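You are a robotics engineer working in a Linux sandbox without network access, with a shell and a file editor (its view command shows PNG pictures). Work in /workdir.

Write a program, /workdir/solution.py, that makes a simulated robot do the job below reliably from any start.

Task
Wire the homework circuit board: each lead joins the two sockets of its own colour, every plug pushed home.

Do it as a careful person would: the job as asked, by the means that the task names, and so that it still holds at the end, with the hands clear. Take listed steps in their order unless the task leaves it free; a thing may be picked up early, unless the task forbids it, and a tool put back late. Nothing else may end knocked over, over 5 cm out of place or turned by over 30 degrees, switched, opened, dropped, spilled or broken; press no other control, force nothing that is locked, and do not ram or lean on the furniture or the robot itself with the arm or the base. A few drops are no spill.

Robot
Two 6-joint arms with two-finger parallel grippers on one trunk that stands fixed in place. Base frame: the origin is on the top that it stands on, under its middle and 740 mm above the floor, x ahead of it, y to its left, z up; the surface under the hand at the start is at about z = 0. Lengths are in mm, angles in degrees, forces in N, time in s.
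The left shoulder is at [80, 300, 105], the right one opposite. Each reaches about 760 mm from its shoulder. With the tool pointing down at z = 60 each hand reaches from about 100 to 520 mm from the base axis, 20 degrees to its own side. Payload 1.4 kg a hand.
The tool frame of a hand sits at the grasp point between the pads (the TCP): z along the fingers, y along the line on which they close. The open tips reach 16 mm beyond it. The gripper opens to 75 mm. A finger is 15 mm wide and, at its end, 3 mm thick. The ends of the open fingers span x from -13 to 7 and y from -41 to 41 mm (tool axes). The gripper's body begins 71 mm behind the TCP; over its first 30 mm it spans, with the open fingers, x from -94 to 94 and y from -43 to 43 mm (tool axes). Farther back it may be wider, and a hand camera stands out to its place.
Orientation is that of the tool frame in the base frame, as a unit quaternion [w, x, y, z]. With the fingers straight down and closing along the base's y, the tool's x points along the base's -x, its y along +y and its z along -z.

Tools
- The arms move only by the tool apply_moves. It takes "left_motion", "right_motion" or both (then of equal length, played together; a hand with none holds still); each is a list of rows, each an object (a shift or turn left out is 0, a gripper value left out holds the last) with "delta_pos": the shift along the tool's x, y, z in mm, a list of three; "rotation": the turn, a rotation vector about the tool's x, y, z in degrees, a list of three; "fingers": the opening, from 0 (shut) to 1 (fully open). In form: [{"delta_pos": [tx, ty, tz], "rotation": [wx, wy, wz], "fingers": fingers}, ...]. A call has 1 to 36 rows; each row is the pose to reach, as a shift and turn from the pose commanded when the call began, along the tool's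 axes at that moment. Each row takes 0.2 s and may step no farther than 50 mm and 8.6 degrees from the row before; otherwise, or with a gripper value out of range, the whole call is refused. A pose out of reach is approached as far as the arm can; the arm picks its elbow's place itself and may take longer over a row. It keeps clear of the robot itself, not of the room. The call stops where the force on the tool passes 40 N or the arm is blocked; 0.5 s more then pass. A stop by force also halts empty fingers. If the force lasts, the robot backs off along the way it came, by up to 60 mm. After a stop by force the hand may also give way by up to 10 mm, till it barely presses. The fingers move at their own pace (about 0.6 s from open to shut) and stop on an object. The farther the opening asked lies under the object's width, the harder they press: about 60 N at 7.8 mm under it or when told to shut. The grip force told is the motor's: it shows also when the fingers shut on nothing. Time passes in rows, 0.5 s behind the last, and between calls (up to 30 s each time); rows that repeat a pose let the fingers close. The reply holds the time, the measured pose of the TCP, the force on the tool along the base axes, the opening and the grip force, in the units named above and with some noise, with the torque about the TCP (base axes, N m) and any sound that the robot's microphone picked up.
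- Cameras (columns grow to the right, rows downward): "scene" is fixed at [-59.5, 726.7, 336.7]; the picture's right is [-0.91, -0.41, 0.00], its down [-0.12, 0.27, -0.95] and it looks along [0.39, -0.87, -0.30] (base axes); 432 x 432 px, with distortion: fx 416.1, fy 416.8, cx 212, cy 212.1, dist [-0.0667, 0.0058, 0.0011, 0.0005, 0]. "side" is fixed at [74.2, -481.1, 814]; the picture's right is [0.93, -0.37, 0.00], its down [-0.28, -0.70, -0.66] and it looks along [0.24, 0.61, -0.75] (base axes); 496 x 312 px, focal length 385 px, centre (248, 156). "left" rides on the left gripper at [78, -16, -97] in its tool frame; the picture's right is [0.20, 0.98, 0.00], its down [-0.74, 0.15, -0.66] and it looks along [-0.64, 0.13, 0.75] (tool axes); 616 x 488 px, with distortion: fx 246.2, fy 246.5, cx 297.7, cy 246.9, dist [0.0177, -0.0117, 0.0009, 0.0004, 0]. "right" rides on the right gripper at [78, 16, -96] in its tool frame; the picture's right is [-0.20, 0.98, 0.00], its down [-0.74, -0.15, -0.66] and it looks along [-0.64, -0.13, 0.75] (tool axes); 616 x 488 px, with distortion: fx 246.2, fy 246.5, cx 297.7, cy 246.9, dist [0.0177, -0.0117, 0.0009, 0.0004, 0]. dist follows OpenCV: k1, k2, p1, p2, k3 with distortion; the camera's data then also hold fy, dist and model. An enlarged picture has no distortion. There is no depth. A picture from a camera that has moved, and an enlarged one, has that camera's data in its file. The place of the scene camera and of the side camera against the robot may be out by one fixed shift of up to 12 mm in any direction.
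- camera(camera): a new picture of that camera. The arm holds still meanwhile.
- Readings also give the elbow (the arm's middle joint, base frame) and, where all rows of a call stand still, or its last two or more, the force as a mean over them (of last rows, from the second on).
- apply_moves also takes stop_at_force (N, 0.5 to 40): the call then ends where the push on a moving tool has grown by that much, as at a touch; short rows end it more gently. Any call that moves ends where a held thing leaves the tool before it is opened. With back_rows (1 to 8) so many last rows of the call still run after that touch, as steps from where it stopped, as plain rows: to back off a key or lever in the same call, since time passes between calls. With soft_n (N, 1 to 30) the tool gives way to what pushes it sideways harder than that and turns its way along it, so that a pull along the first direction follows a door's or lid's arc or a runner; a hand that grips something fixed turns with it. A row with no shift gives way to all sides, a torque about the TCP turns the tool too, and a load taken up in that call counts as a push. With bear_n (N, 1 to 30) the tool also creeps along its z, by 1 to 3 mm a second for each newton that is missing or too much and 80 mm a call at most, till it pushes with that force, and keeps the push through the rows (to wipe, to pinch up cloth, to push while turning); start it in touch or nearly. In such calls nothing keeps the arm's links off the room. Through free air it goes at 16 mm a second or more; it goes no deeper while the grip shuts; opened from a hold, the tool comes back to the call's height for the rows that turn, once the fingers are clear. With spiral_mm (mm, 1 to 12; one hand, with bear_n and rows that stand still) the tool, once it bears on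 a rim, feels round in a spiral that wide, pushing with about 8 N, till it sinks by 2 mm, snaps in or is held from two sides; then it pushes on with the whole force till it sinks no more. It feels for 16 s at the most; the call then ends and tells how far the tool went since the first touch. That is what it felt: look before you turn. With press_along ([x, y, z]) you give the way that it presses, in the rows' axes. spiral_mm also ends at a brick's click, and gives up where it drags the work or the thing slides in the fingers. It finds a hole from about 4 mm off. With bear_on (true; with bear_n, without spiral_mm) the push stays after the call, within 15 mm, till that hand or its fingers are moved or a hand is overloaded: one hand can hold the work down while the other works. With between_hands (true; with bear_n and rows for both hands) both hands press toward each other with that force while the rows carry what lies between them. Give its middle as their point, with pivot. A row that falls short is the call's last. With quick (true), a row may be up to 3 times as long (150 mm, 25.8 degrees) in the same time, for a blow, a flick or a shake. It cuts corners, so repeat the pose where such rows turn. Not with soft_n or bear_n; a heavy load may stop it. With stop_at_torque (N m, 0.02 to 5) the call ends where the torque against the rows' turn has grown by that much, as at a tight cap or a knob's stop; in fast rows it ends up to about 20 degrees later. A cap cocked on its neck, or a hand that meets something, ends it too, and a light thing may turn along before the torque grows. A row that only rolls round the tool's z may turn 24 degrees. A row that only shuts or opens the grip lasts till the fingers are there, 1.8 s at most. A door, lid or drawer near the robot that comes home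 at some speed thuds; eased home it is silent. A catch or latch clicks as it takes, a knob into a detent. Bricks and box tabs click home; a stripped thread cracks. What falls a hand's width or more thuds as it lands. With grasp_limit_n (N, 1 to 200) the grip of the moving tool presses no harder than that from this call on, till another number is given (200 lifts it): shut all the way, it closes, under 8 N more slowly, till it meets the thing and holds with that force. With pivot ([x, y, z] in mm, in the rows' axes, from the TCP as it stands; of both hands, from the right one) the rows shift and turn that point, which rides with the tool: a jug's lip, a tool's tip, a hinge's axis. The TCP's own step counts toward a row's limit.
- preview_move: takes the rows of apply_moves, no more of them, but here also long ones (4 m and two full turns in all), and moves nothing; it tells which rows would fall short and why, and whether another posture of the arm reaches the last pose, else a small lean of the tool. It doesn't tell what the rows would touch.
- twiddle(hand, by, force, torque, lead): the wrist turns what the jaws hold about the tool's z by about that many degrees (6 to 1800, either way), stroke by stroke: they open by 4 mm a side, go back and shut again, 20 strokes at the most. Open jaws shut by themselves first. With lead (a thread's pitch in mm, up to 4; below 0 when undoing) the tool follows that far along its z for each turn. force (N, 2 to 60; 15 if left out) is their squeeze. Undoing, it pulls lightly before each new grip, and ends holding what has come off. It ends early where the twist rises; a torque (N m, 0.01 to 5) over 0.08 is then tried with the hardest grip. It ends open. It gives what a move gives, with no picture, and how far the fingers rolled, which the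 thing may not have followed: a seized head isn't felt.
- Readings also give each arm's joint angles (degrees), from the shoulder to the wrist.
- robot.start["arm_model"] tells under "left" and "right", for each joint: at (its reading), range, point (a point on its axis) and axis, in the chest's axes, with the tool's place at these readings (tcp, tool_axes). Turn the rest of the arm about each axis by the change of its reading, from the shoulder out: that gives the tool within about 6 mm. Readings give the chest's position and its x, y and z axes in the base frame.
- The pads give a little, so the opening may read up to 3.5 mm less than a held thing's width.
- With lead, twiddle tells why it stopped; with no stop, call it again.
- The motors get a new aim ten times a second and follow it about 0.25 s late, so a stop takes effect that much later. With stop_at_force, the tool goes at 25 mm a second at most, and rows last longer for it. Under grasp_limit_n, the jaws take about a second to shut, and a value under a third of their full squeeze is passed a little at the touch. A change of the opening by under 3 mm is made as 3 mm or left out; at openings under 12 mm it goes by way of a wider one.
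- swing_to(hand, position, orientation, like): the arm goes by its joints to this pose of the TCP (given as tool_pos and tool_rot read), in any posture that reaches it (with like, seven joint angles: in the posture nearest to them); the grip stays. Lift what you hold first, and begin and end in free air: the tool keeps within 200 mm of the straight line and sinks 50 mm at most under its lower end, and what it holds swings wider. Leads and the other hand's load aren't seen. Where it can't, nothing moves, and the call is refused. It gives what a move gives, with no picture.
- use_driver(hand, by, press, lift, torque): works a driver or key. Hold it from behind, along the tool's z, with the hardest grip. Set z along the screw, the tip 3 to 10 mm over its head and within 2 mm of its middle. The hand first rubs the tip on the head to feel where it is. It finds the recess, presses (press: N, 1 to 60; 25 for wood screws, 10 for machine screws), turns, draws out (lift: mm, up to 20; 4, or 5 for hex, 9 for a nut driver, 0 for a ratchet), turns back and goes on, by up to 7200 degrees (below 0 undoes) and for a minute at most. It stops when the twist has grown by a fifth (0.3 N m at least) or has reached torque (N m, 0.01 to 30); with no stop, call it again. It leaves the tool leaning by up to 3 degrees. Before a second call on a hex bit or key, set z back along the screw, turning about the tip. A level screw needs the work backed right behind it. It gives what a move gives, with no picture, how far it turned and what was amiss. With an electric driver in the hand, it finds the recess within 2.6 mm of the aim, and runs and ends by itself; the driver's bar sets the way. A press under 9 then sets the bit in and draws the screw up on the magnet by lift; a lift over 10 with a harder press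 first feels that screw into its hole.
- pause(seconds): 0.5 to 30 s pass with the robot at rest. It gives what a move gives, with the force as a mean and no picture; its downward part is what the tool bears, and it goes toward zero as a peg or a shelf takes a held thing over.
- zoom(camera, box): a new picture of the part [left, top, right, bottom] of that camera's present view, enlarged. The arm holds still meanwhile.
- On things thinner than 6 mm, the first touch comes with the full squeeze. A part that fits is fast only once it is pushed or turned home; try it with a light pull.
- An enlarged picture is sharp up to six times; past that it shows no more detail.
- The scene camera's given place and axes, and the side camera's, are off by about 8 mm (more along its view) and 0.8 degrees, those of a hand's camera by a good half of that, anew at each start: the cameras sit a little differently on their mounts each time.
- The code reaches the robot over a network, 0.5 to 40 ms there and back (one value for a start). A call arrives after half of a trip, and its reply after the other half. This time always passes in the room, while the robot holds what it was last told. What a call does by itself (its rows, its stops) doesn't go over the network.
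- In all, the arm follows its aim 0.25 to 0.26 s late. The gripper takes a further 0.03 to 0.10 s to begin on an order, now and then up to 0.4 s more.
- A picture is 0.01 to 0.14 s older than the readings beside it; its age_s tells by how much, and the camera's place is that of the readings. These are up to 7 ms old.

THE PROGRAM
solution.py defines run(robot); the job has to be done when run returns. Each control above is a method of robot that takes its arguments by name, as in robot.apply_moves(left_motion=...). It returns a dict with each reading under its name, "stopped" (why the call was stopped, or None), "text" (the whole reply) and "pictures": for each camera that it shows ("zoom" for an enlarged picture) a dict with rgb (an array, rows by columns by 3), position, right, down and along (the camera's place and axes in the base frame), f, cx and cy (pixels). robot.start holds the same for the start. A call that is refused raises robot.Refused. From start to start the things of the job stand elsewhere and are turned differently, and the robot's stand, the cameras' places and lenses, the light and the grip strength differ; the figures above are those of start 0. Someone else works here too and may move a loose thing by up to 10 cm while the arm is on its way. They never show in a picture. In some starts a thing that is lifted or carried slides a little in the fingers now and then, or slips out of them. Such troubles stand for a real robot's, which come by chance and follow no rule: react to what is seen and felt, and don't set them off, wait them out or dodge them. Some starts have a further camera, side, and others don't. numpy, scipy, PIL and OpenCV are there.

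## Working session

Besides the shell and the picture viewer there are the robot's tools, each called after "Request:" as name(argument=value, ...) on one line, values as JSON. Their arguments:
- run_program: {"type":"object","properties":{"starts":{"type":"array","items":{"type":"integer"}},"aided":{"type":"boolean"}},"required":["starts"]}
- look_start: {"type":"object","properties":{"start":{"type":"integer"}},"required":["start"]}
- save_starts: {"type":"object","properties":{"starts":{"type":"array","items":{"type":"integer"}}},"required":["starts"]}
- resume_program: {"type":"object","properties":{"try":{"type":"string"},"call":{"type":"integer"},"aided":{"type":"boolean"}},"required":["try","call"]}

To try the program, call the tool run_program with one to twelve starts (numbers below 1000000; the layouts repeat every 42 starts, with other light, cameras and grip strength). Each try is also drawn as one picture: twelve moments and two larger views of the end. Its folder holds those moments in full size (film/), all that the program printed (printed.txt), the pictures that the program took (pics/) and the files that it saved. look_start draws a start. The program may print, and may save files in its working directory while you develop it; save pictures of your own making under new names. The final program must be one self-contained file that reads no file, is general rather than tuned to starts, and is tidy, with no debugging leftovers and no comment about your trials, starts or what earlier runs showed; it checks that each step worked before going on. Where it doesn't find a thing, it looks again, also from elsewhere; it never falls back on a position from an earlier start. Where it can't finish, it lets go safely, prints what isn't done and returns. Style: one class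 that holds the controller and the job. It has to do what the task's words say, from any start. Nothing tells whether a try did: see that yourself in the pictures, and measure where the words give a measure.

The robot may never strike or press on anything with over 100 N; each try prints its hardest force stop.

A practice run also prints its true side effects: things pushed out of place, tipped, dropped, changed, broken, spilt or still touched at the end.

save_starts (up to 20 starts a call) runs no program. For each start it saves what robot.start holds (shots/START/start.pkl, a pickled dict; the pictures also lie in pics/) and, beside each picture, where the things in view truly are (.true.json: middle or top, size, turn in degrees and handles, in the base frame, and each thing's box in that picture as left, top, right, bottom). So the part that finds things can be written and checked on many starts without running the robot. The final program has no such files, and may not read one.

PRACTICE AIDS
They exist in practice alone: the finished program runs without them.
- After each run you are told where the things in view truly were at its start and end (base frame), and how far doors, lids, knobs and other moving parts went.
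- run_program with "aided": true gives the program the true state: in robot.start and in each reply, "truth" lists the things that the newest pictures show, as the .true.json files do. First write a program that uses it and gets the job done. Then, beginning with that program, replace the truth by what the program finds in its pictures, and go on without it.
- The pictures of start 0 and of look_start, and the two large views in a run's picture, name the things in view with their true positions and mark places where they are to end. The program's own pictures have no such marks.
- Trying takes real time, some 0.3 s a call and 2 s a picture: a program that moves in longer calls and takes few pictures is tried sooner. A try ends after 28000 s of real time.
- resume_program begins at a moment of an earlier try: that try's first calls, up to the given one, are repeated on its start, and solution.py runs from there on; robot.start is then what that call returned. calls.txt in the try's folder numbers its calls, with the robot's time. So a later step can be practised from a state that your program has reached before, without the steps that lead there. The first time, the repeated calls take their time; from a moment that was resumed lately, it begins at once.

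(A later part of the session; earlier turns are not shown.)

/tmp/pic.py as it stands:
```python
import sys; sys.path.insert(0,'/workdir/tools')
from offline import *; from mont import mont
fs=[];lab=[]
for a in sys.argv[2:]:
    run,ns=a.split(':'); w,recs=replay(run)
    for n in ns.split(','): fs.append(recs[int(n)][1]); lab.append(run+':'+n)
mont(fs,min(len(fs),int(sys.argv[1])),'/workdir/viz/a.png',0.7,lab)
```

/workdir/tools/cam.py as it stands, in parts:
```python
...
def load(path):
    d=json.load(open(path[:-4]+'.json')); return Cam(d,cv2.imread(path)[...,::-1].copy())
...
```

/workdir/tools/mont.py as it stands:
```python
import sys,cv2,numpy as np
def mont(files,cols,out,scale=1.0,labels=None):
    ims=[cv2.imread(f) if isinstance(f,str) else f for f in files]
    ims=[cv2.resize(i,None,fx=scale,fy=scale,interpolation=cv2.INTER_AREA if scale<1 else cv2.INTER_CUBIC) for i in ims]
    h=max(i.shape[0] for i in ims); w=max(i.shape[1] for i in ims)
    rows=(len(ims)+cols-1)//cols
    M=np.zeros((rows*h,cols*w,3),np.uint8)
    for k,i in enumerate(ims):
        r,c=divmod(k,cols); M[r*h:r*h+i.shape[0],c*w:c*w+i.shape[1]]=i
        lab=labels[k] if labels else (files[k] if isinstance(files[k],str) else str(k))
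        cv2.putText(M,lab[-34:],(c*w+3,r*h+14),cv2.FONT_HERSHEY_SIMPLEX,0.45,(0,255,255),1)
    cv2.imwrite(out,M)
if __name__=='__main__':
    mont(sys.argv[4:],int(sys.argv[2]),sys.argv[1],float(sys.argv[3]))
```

View /workdir/viz/a.png

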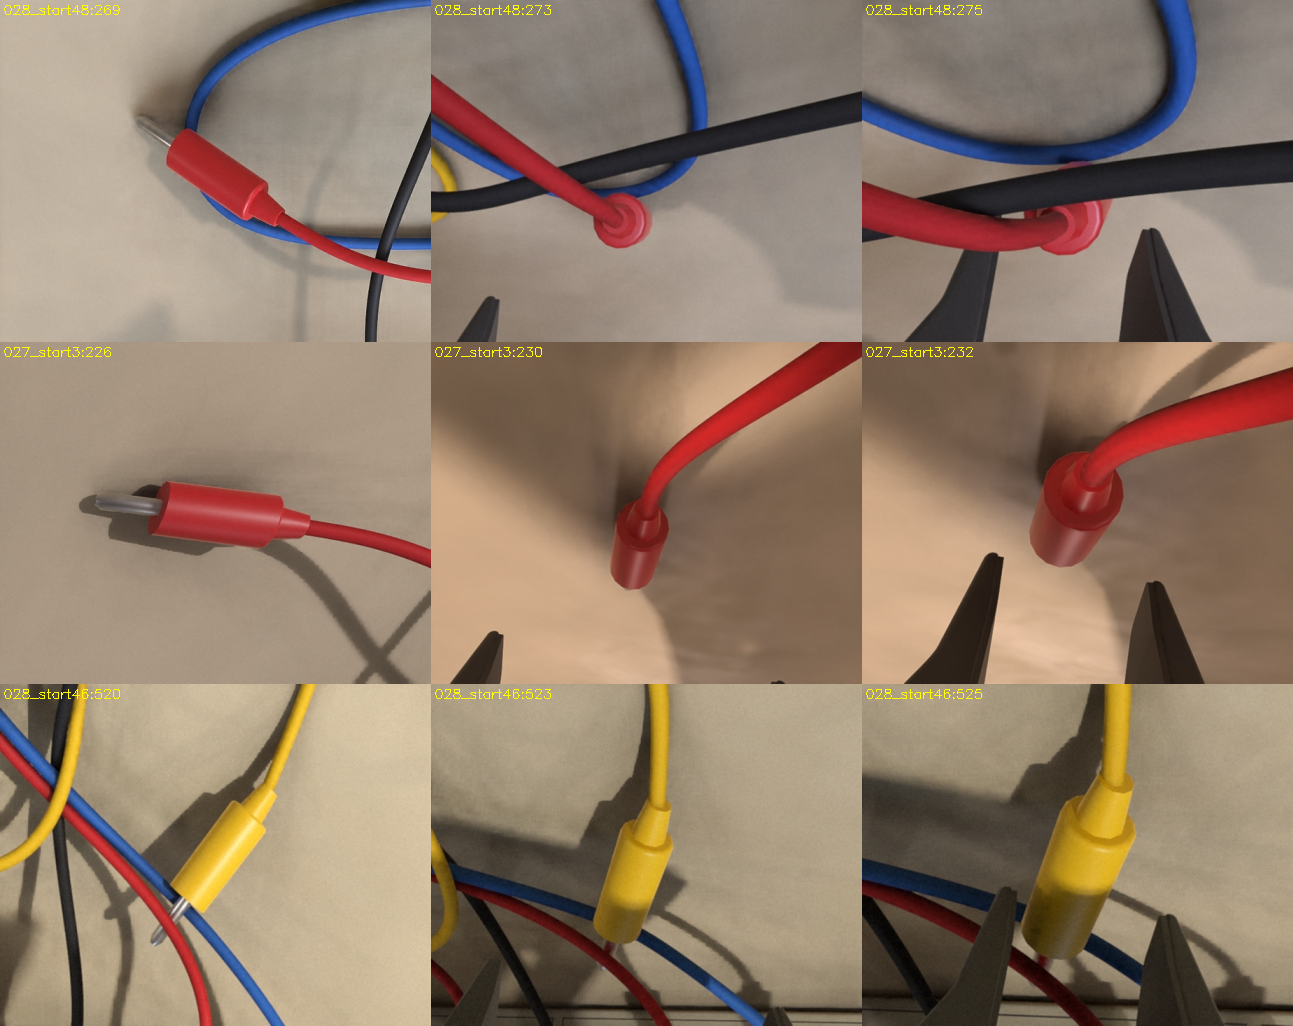

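```bash
cd /workdir && for d in runs/033_*; do echo -n "$d: "; grep -h "picked w" $d/trace.txt | awk '{printf "%s ", $6}'; echo; done; sed -n '50,56p' runs/033_start52/trace.txt | cut -c1-160; for d in runs/028_*; do echo -n "$d: "; grep -h "picked w" $d/trace.txt | awk '{printf "%s ", $6}'; echo; done
```

```text
runs/033_start51: 52.9 53.3 53.2 48.0 53.2 53.3 53.2 52.8 52.8 52.8 52.6 52.7 53.4 53.2 
runs/033_start52: 53.5 54.2 26.3 33.8 32.7 53.9 26.1 53.8 53.9 53.4 34.0 54.4 
runs/033_start53: 34.6 54.2 32.7 54.0 33.0 54.2 34.4 26.3 33.3 34.7 32.8 34.5 33.5 53.9 54.4 
runs/033_start54: 53.9 54.2 54.3 54.6 54.1 54.6 53.4 53.9 54.4 25.4 
runs/033_start55: 36.5 60.0 60.2 37.5 28.3 60.0 28.4 36.3 60.2 37.5 36.9 60.4 
runs/033_start56: 58.6 59.2 27.9 54.6 58.8 58.8 59.0 59.4 27.9 55.0 
runs/033_start57: 56.1 55.6 55.8 56.1 55.8 56.4 56.3 56.3 56.0 56.1 55.9 
runs/033_start58: 54.4 33.2 53.8 54.1 53.9 54.0 54.2 53.4 53.8 54.0 
runs/033_start59: 59.0 27.5 59.0 58.8 59.4 58.8 59.2 59.3 58.9 58.1 59.0 59.0 59.5 59.0 58.7 59.3 59.2 54.1 59.7 27.9 59.4 
runs/033_start60: 48.2 52.5 53.6 53.4 53.2 53.4 53.1 52.4 53.0 53.4 
runs/033_start61: 54.7 53.7 54.1 54.1 54.0 54.4 54.1 54.1 53.5 53.9 
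runs/033_start86: 50.5 55.6 55.6 54.9 49.9 55.1 54.8 49.6 25.9 54.3 55.5 
[117 182s] PLAN black [227. 175.] right flip 0.0 skew 0.0 roll 0.0 tilt 35.0 ahead 8.2 open 25.0 cost 1.5 land None
[121 194s]   inspect black [227. 175.] -> [227.3 178.9   5.9] 78 score 1.17 sup 1.00 true [225.  175.1   6. ] 76 tilt 90
[123 196s]   low look [226.6 177.9   6.5] 78 edge 0.72
[126 199s]   touch right off [3.2 4.6 0.9] F [-0.3, -0.9, 0.8]
[130 202s]   touch right off [ 0.2 -0.8  0.5] F [0.0, 0.7, -0.8]
[132 209s]   shut 11.0 26.2
[133 210s]   picked w 11.0 26.3 held [-0.5  0.  13.8]
runs/028_start44: 54.9 55.0 54.8 55.4 55.1 55.0 55.4 54.8 
runs/028_start46: 58.6 59.1 59.4 59.1 59.3 58.7 58.6 59.0 58.6 58.5 59.0 
runs/028_start48: 58.1 58.5 57.4 57.7 58.3 58.2 57.7 58.5 57.8 58.0 58.1 58.2 57.4 58.0 58.1 
runs/028_start49: 57.0 57.0 57.6 56.7 56.8 56.8 56.8 56.9 56.9 57.1 
runs/028_start50: 53.0 53.1 53.3 52.8 53.4 52.6 52.7 52.9 52.7 53.2 53.2 
runs/028_start64: 53.1 52.6 53.5 52.8 52.8 53.1 52.8 53.1 52.7 53.1 53.1 
runs/028_start65: 56.4 57.1 56.5 57.3 57.0 56.9 56.4 56.9 56.8 57.3 56.9 
runs/028_start66: 57.5 57.3 57.5 57.3 57.2 56.5 56.9 57.2 56.9 56.7 56.8 
runs/028_start67: 58.6 59.3 59.3 59.4 58.7 59.6 59.2 59.0 59.0 58.9 59.1 
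runs/028_start69: 60.0 60.1 60.0 60.3 60.2 60.4 60.4 60.2 59.8 60.3 59.9 
runs/028_start70: 56.8 57.3 56.8 56.7 56.8 57.3 56.9 57.4 57.1 56.5 56.8 57.5 
runs/028_start71: 53.0 52.8 53.1 53.1 53.0 53.3 52.6 52.9 52.9 52.9 53.6 
```

```bash
cd /workdir && sed -n '129,135p' runs/033_start52/calls.txt; cat > solution.py <<'E'
def run(robot):
    def jaws(w,**k):
        r=robot.apply_moves(right_motion=[{"fingers":w/75}]*2,**k); return f"{w}:{r['right_width']}/{r['right_finger_force']}@{r['time_s']:.0f}"
    for seq in [(8,3.5)]*3+[(3.5,)]*8+[(3,)]*4+[(8,0)]*5+[(8,0,3.5)]*3+[(8,2.5)]*3:
        print(*[jaws(w) for w in seq]); jaws(20)
E
```

```text
129 201.0 s apply_moves
130 201.7 s apply_moves
131 203.0 s apply_moves
132 208.8 s apply_moves
133 210.1 s apply_moves
134 210.1 s zoom
135 215.7 s apply_moves
```

Request:
resume_program(try="033_start52", call=130, aided=true)

```text
start 52: the program ran to its end; ended at 286 s after 69 calls; force stops 0; side effects: none; picture: runs/034_start52/film.png
truly, at the start (base frame, mm): yellow test lead middle [129.0, 57.0, 6.0]; yellow banana plug middle [100.0, 181.0, 6.0], turned 6.0 degrees; yellow banana plug middle [140.0, 186.0, 6.0], turned 6.0 degrees; blue test lead middle [187.0, 36.0, 5.0]; blue banana plug middle [171.0, 162.0, 6.0], turned 0.0 degrees; blue banana plug middle [213.0, 162.0, 6.0], turned 0.0 degrees; red test lead middle [290.0, -165.0, 4.0]; red banana plug middle [176.0, -189.0, 6.0], turned 94.0 degrees; red banana plug middle [174.0, -148.0, 6.0], turned 94.0 degrees; black test lead middle [252.0, 48.0, 4.0]; black banana plug middle [240.0, 167.0, 6.0], turned 0.0 degrees; black banana plug middle [281.0, 166.0, 6.0], turned 0.0 degrees; homework circuit board middle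 [383.0, 44.0, 62.0], turned -82.0 degrees; yellow fish t-shirt middle [376.0, 578.0, 32.0], its own corners (two of the hem, then the upper outer ends) [[358.0, 569.0, 21.0], [379.0, 563.0, 1.0], [395.0, 638.0, 1.0], [400.0, 473.0, 8.0]], the middle of its top edge [438.0, 574.0, 1.0], 19% lying open
truly, at the end (base frame, mm): yellow test lead middle [129.0, 57.0, 6.0]; yellow banana plug middle [100.0, 181.0, 6.0], turned 6.0 degrees; yellow banana plug middle [140.0, 186.0, 6.0], turned 6.0 degrees; blue test lead middle [180.0, 34.0, 5.0]; blue banana plug middle [171.0, 162.0, 6.0], turned 0.0 degrees; blue banana plug middle [203.0, 156.0, 6.0], turned 3.0 degrees; red test lead middle [290.0, -165.0, 4.0]; red banana plug middle [176.0, -189.0, 6.0], turned 94.0 degrees; red banana plug middle [174.0, -148.0, 6.0], turned 94.0 degrees; black test lead middle [215.0, 39.0, 24.0]; black banana plug middle [226.0, 176.0, 6.0], turned 168.0 degrees; black banana plug middle [321.0, 55.0, 45.0], turned -82.0 degrees; homework circuit board middle [383.0, 44.0, 62.0], turned -82.0 degrees; yellow fish t-shirt middle [376.0, 578.0, 32.0], its own corners (two of the hem, then the upper outer ends) [[358.0, 569.0, 21.0], [379.0, 563.0, 1.0], [395.0, 638.0, 1.0], [400.0, 473.0, 8.0]], the middle of its top edge [438.0, 574.0, 1.0], 19% lying open
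8:11.0/26.0@203 3.5:11.0/26.2@209
8:10.8/32.3@211 3.5:10.8/32.4@212
8:11.0/26.6@214 3.5:11.0/25.7@220
3.5:10.8/37.2@222
3.5:10.8/38.4@224
3.5:10.8/38.1@226
3.5:10.8/38.4@228
3.5:10.8/38.3@231
3.5:10.8/38.4@233
3.5:11.0/39.6@235
3.5:10.8/37.1@237
3:10.8/38.2@239
3:11.0/40.0@242
3:11.0/48.1@244
3:11.0/38.3@246
8:11.2/26.2@248 0:11.0/49.0@250
8:11.2/26.0@252 0:11.0/48.5@254
8:11.0/33.4@256 0:11.0/32.7@256
8:11.2/26.1@259 0:11.0/48.7@260
8:11.2/25.8@262 0:11.0/48.8@263
8:11.2/25.4@265 0:11.0/48.4@266 3.5:11.0/49.2@267
8:11.2/25.9@269 0:11.0/48.9@271 3.5:11.0/48.9@272
8:11.2/26.3@274 0:11.0/48.8@275 3.5:11.0/48.6@276
8:11.0/33.6@278 2.5:11.0/33.1@279
8:11.0/32.7@281 2.5:11.0/33.0@282
8:11.2/25.9@284 2.5:11.0/53.5@285
```

```bash
cd /workdir && cat > solution.py <<'E'
def run(robot):
    def jaws(w,**k):
        r=robot.apply_moves(right_motion=[{"fingers":w/75}]*2,**k); return f"{w}:{r['right_width']}/{r['right_finger_force']}@{r['time_s']:.0f}"
    for seq in [(0,)]*4+[(8,16,0)]*4+[(8,19,0,3.5)]*8:
        a=[jaws(w) for w in seq]; r=robot.pause(seconds=3)
        print(*a,r['right_finger_force']); jaws(22)
E
```

```text
(no output)
```

Request:
resume_program(try="033_start52", call=130, aided=true)

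```text
start 52: the program ran to its end; ended at 328 s after 80 calls; force stops 0; side effects: circuit blue lead b is still touched; picture: runs/035_start52/film.png
truly, at the start (base frame, mm): yellow test lead middle [129.0, 57.0, 6.0]; yellow banana plug middle [100.0, 181.0, 6.0], turned 6.0 degrees; yellow banana plug middle [140.0, 186.0, 6.0], turned 6.0 degrees; blue test lead middle [187.0, 36.0, 5.0]; blue banana plug middle [171.0, 162.0, 6.0], turned 0.0 degrees; blue banana plug middle [213.0, 162.0, 6.0], turned 0.0 degrees; red test lead middle [290.0, -165.0, 4.0]; red banana plug middle [176.0, -189.0, 6.0], turned 94.0 degrees; red banana plug middle [174.0, -148.0, 6.0], turned 94.0 degrees; black test lead middle [252.0, 48.0, 4.0]; black banana plug middle [240.0, 167.0, 6.0], turned 0.0 degrees; black banana plug middle [281.0, 166.0, 6.0], turned 0.0 degrees; homework circuit board middle [383.0, 44.0, 62.0], turned -82.0 degrees; yellow fish t-shirt middle [376.0, 578.0, 32.0], its own corners (two of the hem, then the upper outer ends) [[358.0, 569.0, 21.0], [379.0, 563.0, 1.0], [395.0, 638.0, 1.0], [400.0, 473.0, 8.0]], the middle of its top edge [438.0, 574.0, 1.0], 19% lying open
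truly, at the end (base frame, mm): yellow test lead middle [129.0, 57.0, 6.0]; yellow banana plug middle [100.0, 181.0, 6.0], turned 6.0 degrees; yellow banana plug middle [140.0, 186.0, 6.0], turned 6.0 degrees; blue test lead middle [180.0, 34.0, 5.0]; blue banana plug middle [171.0, 162.0, 6.0], turned 0.0 degrees; blue banana plug middle [208.0, 156.0, 6.0], turned 0.0 degrees; red test lead middle [290.0, -165.0, 4.0]; red banana plug middle [176.0, -189.0, 6.0], turned 94.0 degrees; red banana plug middle [174.0, -148.0, 6.0], turned 94.0 degrees; black test lead middle [216.0, 39.0, 24.0]; black banana plug middle [228.0, 176.0, 6.0], turned 168.0 degrees; homework circuit board middle [383.0, 44.0, 62.0], turned -82.0 degrees; yellow fish t-shirt middle [376.0, 578.0, 32.0], its own corners (two of the hem, then the upper outer ends) [[358.0, 569.0, 21.0], [379.0, 563.0, 1.0], [395.0, 638.0, 1.0], [400.0, 473.0, 8.0]], the middle of its top edge [438.0, 574.0, 1.0], 19% lying open
0:10.6/53.8@203 54.4
0:10.6/53.5@209 54.3
0:10.6/53.9@214 54.3
0:10.6/53.8@220 53.9
8:11.0/26.6@226 16:16.0/0.0@227 0:10.6/54.4@228 53.8
8:11.2/25.4@234 16:16.2/0.0@235 0:10.6/54.5@236 53.7
8:11.0/25.8@242 16:16.0/0.0@242 0:10.8/53.6@243 53.9
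8:11.0/25.9@249 16:16.0/0.1@250 0:10.6/53.9@251 53.8
8:11.0/26.0@257 19:19.0/0.1@258 0:10.6/54.5@259 3.5:10.6/54.0@260 53.8
8:11.0/26.3@266 19:19.0/0.0@267 0:10.6/54.2@268 3.5:10.6/54.0@269 54.6
8:11.2/25.5@275 19:19.2/0.1@276 0:10.6/54.1@277 3.5:10.6/54.0@278 53.6
8:11.2/25.5@284 19:19.2/0.2@285 0:10.6/53.5@286 3.5:10.6/54.2@287 54.2
8:11.2/25.4@293 19:19.2/0.2@294 0:10.6/54.0@295 3.5:10.6/54.2@296 54.5
8:11.2/25.7@302 19:19.2/0.1@303 0:10.6/54.4@304 3.5:10.6/53.9@305 53.7
8:11.2/25.2@311 19:19.2/0.1@313 0:10.6/54.2@314 3.5:10.8/54.0@315 53.5
8:11.2/26.0@321 19:19.2/0.0@322 0:11.0/54.1@323 3.5:11.0/54.5@324 54.3
```

```bash
cd /workdir && sed -n '590,608p' runs/033_start52/calls.txt | tr '\n' ';'; python3 - <<'E'
import pickle,numpy as np
np.set_printoptions(precision=0,suppress=True,linewidth=170)
for r in pickle.load(open('/workdir/runs/033_start52/views.pkl','rb')):
    if 570<r['n']<612: print(r['n'],r['hand'],r['joints'],r['other'],r['state'][-4:],r['board'])
E
cat > solution.py <<'E'
def run(robot):
    r=robot.start
    print({k:v for k,v in r.items() if k.startswith('left')})
    for c in ("left","right","scene"): r=robot.camera(camera=c)
E
```

```text
590 973.5 s apply_moves;591 973.5 s zoom;592 978.5 s apply_moves;593 980.7 s apply_moves;594 981.4 s apply_moves;595 982.2 s apply_moves;596 983.4 s apply_moves;597 984.5 s apply_moves;598 989.6 s apply_moves;599 990.5 s apply_moves;600 993.6 s apply_moves;601 993.6 s camera;602 995.9 s zoom;603 999.1 s apply_moves;604 1002.0 s apply_moves;605 1002.0 s camera;606 1006.6 s apply_moves;607 1008.9 s apply_moves;608 1012.5 s apply_moves;572 right [51. 21. 74. 87. 94. 37.] [-26. -14. 101.  74.  88.  -2.] [347.  34.  44.  12.] (array([345.,  35.,  44.]), 12.0)
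573 right [51. 21. 74. 87. 94. 37.] [-26. -14. 101.  74.  88.  -2.] [348.  33.  44.  12.] (array([345.,  35.,  44.]), 12.0)
577 left [ 64.  10. 111.  41. 119.  57.] [-26. -15. 102.  73.  88.  -4.] [348.  33.  44.  12.] (array([345.,  35.,  44.]), 12.0)
579 left [ 63.  12. 115.  33. 118.  54.] [-26. -15. 102.  73.  88.  -4.] [348.  33.  44.  12.] (array([345.,  35.,  44.]), 12.0)
591 left [ 63.  11. 110.  41. 118.  56.] [-26. -15. 102.  73.  88.  -4.] [348.  33.  44.  12.] (array([345.,  35.,  44.]), 12.0)
601 right [37.  1. 97. 79. 92. 38.] [-21. -10. 121.  56.  56.   5.] [348.  33.  44.  12.] (array([296., 185.,  44.]), 19.0)
602 right [37.  1. 97. 79. 92. 38.] [-21. -10. 121.  56.  56.   5.] [348.  33.  44.  12.] (array([296., 185.,  44.]), 19.0)
605 left [ 45. -15. 119.  65. 114.  34.] [-25. -15. 103.  73.  89.  -3.] [348.  33.  44.  12.] (array([294., 181.,  44.]), 19.0)
610 right [41.  6. 92. 79. 90. -3.] [-26. -14. 104.  73.  89.  -2.] [296. 180.  44.  19.] (array([294., 181.,  44.]), 19.0)
611 right [41.  6. 92. 79. 90. -3.] [-26. -14. 104.  73.  89.  -2.] [295. 181.  44.  19.] (array([294., 181.,  44.]), 19.0)
```

Request:
resume_program(try="033_start52", call=595, aided=true)

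```text
start 52: the program ran to its end; ended at 870 s after 3 calls; force stops 5, the hardest at 56 N; side effects: none; picture: runs/036_start52/film.png
truly, at the start (base frame, mm): yellow test lead middle [129.0, 57.0, 6.0]; yellow banana plug middle [100.0, 181.0, 6.0], turned 6.0 degrees; yellow banana plug middle [140.0, 186.0, 6.0], turned 6.0 degrees; blue test lead middle [187.0, 36.0, 5.0]; blue banana plug middle [171.0, 162.0, 6.0], turned 0.0 degrees; blue banana plug middle [213.0, 162.0, 6.0], turned 0.0 degrees; red test lead middle [290.0, -165.0, 4.0]; red banana plug middle [176.0, -189.0, 6.0], turned 94.0 degrees; red banana plug middle [174.0, -148.0, 6.0], turned 94.0 degrees; black test lead middle [252.0, 48.0, 4.0]; black banana plug middle [240.0, 167.0, 6.0], turned 0.0 degrees; black banana plug middle [281.0, 166.0, 6.0], turned 0.0 degrees; homework circuit board middle [383.0, 44.0, 62.0], turned -82.0 degrees; yellow fish t-shirt middle [376.0, 578.0, 32.0], its own corners (two of the hem, then the upper outer ends) [[358.0, 569.0, 21.0], [379.0, 563.0, 1.0], [395.0, 638.0, 1.0], [400.0, 473.0, 8.0]], the middle of its top edge [438.0, 574.0, 1.0], 19% lying open
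truly, at the end (base frame, mm): yellow test lead middle [121.0, 59.0, 5.0]; yellow banana plug middle [98.0, 181.0, 6.0], turned 6.0 degrees; yellow banana plug middle [137.0, 191.0, 6.0], turned -4.0 degrees; blue test lead middle [157.0, 42.0, 6.0]; blue banana plug middle [166.0, 171.0, 6.0], turned -16.0 degrees; blue banana plug middle [209.0, 156.0, 6.0], turned -3.0 degrees; red test lead middle [291.0, -163.0, 4.0]; red banana plug middle [177.0, -186.0, 6.0], turned 101.0 degrees; red banana plug middle [176.0, -150.0, 6.0], turned 95.0 degrees; black test lead middle [299.0, -67.0, 19.0]; black banana plug middle [409.0, -105.0, 44.0], turned -72.0 degrees; black banana plug middle [355.0, 49.0, 45.0], turned -66.0 degrees
{'left_tool_pos': [-25.6, 914.6, 10.1], 'left_tool_rot': [-0.233, 0.971, -0.04, -0.038], 'left_ft_force': [-1.8, 5.0, -2.5], 'left_ft_torque': [-0.07, 0.02, 0.0], 'left_width': 3.2, 'left_finger_force': 0.1, 'left_joint angles': [-102.5, 73.3, 0.0, 19.8, 59.7, 87.5, 73.4], 'left_elbow': [1.1, 565.8, 180.9], "left joints allow a turn about the tool's z of": [0.0, -40.0]}
```

```bash
cd /workdir && ls runs/036_start52/film; python3 -c "
import sys; sys.path.insert(0,'tools')
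from mont import mont; import glob
fs=sorted(f for f in glob.glob('runs/036_start52/pics/*.png'))+sorted(glob.glob('runs/036_start52/film/*.png'))[:1]
print(fs); mont(fs,2,'viz/a.png',1.0,[f[-14:] for f in fs])"
```

```text
00_201s.png
01_241s.png
02_269s.png
03_318s.png
04_355s.png
05_420s.png
06_469s.png
07_551s.png
08_613s.png
09_720s.png
10_803s.png
11_870s.png
['runs/036_start52/pics/651_left.png', 'runs/036_start52/pics/652_right.png', 'runs/036_start52/pics/653_scene.png', 'runs/036_start52/film/00_201s.png']
```

View /workdir/viz/a.png

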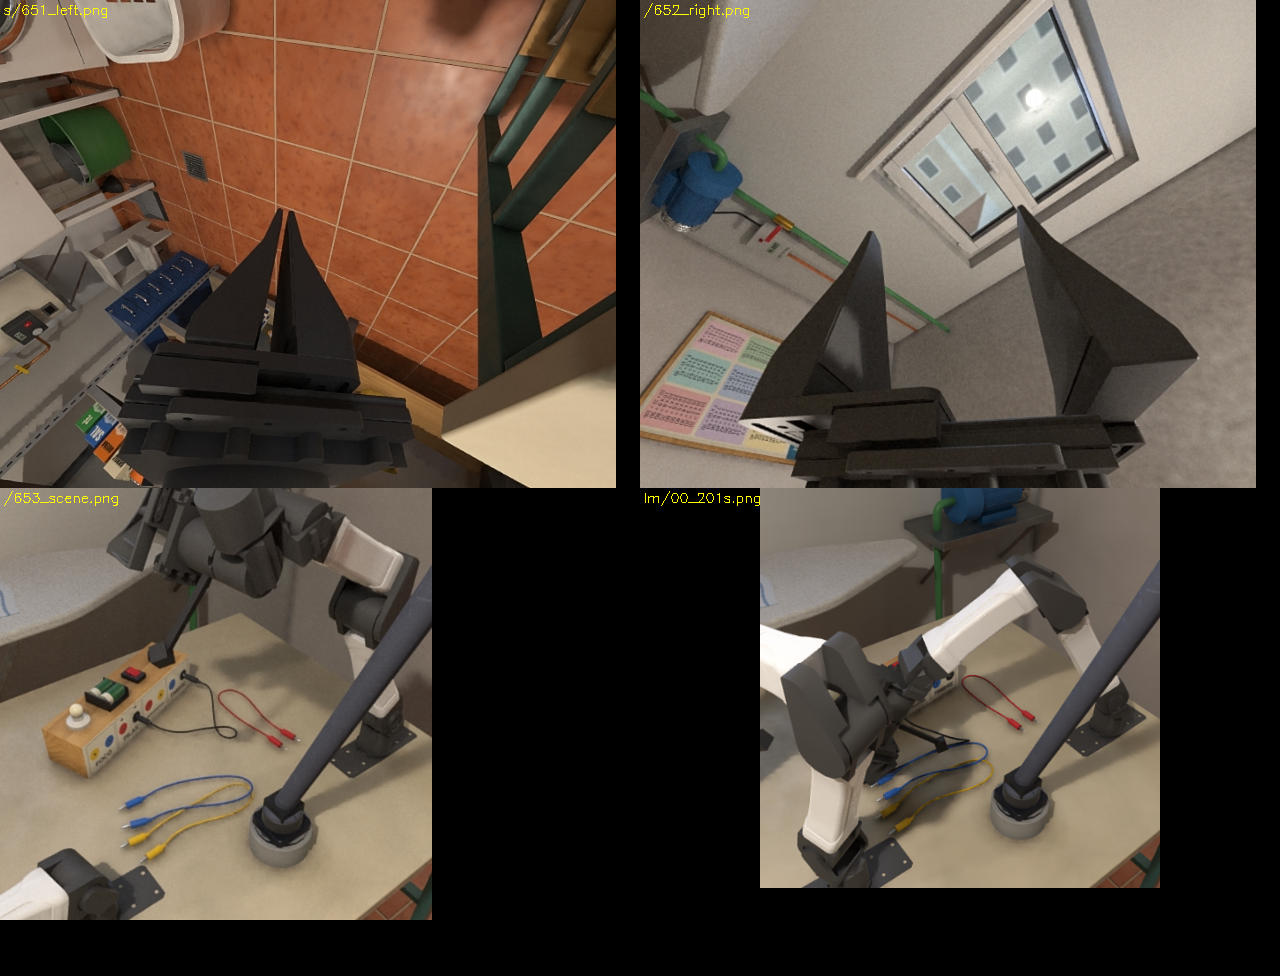

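```bash
cd /workdir && python3 /tmp/pic.py 3 033_start52:572,577,591,601,605,610
```

```text
(no output)
```

View /workdir/viz/a.png

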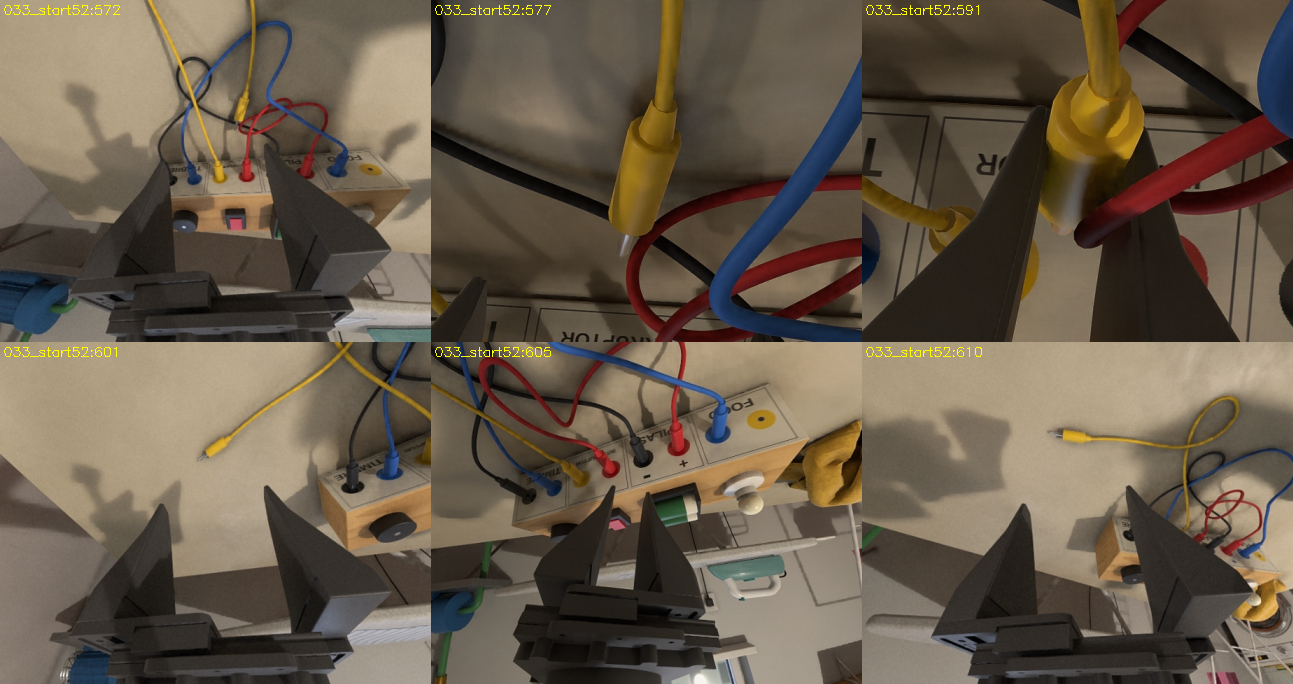

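```bash
cd /workdir && cat > /tmp/pp.py <<'E'
import re,glob,numpy as np,collections
F=(9,13,17,21,24,27,29); last=collections.defaultdict(list); mid=collections.defaultdict(list); odd=[]
for f in sorted(glob.glob('runs/02[578]_*/trace.txt')+glob.glob('runs/033_*/trace.txt')):
    seq=[]
    for l in open(f):
        m=re.search(r'push (\d) roll .* holder \[(.*?)\]',l)
        if m: idx=int(m[1]); hy=float(m[2].split()[1]); seq=[]
        m=re.search(r'tip push_ \[(.*?)\].*lag (\d+)',l)
        if m and int(m[2])>25: seq.append(float(m[1].split()[0]))
        m=re.search(r'pushed (\w+) snap (\w+)',l)
        if m:
            if m[2]=='True' and seq:
                last[F[len(seq)-1]].append(seq[-1])
                for k,x in enumerate(seq[:-1]): mid[F[k]].append(x)
            if m[2]!='True' or (seq and seq[-1]>26): odd.append((f[5:16],l.split()[0],idx,round((3.5-idx)*41-hy),seq,m[1],m[2]))
            seq=[]
for f in F:
    for n,d in (('snap',last),('before',mid)):
        if d[f]: print(f,n,len(d[f]),np.percentile(d[f],[0,10,50,90,100]).round(1))
for o in odd: print(*o)
E
python3 /tmp/pp.py; grep -n "def confirm_board" -A32 job.py; grep -n "def face_panel\|def calibrate" -A24 job.py | head -70
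```

```text
9 snap 149 [12.3 15.9 17.2 17.8 18.5]
9 before 216 [ 8.6 12.8 13.5 14.9 16.1]
13 snap 182 [14.1 17.8 18.5 19.5 20.8]
13 before 34 [11.5 15.2 16.4 17.8 19. ]
17 snap 31 [15.5 19.  19.8 23.4 33.6]
17 before 3 [17.6 17.7 18.  18.  18. ]
21 snap 1 [22.5 22.5 22.5 22.5 22.5]
21 before 2 [19.3 19.3 19.4 19.4 19.4]
24 snap 2 [21.5 21.6 22.  22.4 22.5]
027_start25 [346 6 -96 [13.0, 15.5, 17.2, 19.5, 24.2, 40.9] True False
027_start27 [415 1 182 [12.8, 16.1, 29.0] True True
028_start65 [472 5 -150 [14.4, 16.7, 18.0, 27.5, 37.6] True False
033_start52 [185 7 -136 [5.4, 12.5, 24.9, 76.1] False False
033_start53 [400 1 -54 [22.9, 24.8, 26.6, 30.4] False False
033_start53 [429 1 -54 [18.5, 20.3, 23.6, 26.7, 28.6, 29.4] False False
033_start53 [490 1 182 [24.1] False False
033_start56 [520 0 222 [12.8, 16.9, 33.6] True True
766:    def confirm_board(self):
767-        """Seeks the board afresh if the latest look did not show it."""
768-        if not self.panel_seen:
769-            hand = min(self.HANDS, key=self.parked)
770-            self.park(self.other(hand))
771-            self.find_board(hand)
772-
773-    def calibrate(self, hand):
774-        """Views the panel in varied postures to learn the arm's joint offsets and the camera's place."""
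775-        side = 1 if hand == "left" else -1
776-        views = [self.find_board(hand)]
777-        # Each stand: distance in front of the panel, place along it, height, heading and tilt.
778-        stands = [(130, -60, 130, 10, 15), (100, -40, 110, 35, 38), (150, 110, 120, -35, 8),
779-                  (90, 120, 110, -25, 42), (110, 40, 90, 0, 30), (160, 0, 150, 30, 25)]
780-        for ahead, along, height, heading, tilt in stands:
781-            origin, axes = self.panel()
782-            rot = self.attitude(self.state[-1] + side * heading, tilt)
783-            for nearer in range(0, 200, 25):
784-                pos = origin * (1, 1, 0) + axes @ (-ahead, side * (along + nearer), height)
785-                if self.solve(hand, pos, rot)[1] > 4 and self.clearance(pos, rot, self.FULL_OPENING) > 25:
786-                    self.travel(hand, pos, rot)
787-                    views.append(self.snap(hand))
788-                    self.see_panel(views[-1])
789-                    break
790-        if len(views) < 3 or not self.see_fingers(views):
791-            raise self.Trouble(f"the {hand} camera does not show its fingers")
792-
793-    def leave_start(self, hand):
794-        """Rises clear of anything on the table, then draws back."""
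795-        pos, rot = self.pose(hand)
796-        self.move(hand, np.r_[pos[:2], 142.0], rot @ self.turn([0, -3, 0]), opening=self.FULL_OPENING)
797-        self.move(hand, np.array([pos[0] - 40, pos[1], 185.0]), self.attitude(0, 12), stride=25.0)
798-
773:    def calibrate(self, hand):
774-        """Views the panel in varied postures to learn the arm's joint offsets and the camera's place."""
775-        side = 1 if hand == "left" else -1
776-        views = [self.find_board(hand)]
777-        # Each stand: distance in front of the panel, place along it, height, heading and tilt.
778-        stands = [(130, -60, 130, 10, 15), (100, -40, 110, 35, 38), (150, 110, 120, -35, 8),
779-                  (90, 120, 110, -25, 42), (110, 40, 90, 0, 30), (160, 0, 150, 30, 25)]
780-        for ahead, along, height, heading, tilt in stands:
781-            origin, axes = self.panel()
782-            rot = self.attitude(self.state[-1] + side * heading, tilt)
783-            for nearer in range(0, 200, 25):
784-                pos = origin * (1, 1, 0) + axes @ (-ahead, side * (along + nearer), height)
785-                if self.solve(hand, pos, rot)[1] > 4 and self.clearance(pos, rot, self.FULL_OPENING) > 25:
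786-                    self.travel(hand, pos, rot)
787-                    views.append(self.snap(hand))
788-                    self.see_panel(views[-1])
789-                    break
790-        if len(views) < 3 or not self.see_fingers(views):
791-            raise self.Trouble(f"the {hand} camera does not show its fingers")
792-
793-    def leave_start(self, hand):
794-        """Rises clear of anything on the table, then draws back."""
795-        pos, rot = self.pose(hand)
796-        self.move(hand, np.r_[pos[:2], 142.0], rot @ self.turn([0, -3, 0]), opening=self.FULL_OPENING)
797-        self.move(hand, np.array([pos[0] - 40, pos[1], 185.0]), self.attitude(0, 12), stride=25.0)
```

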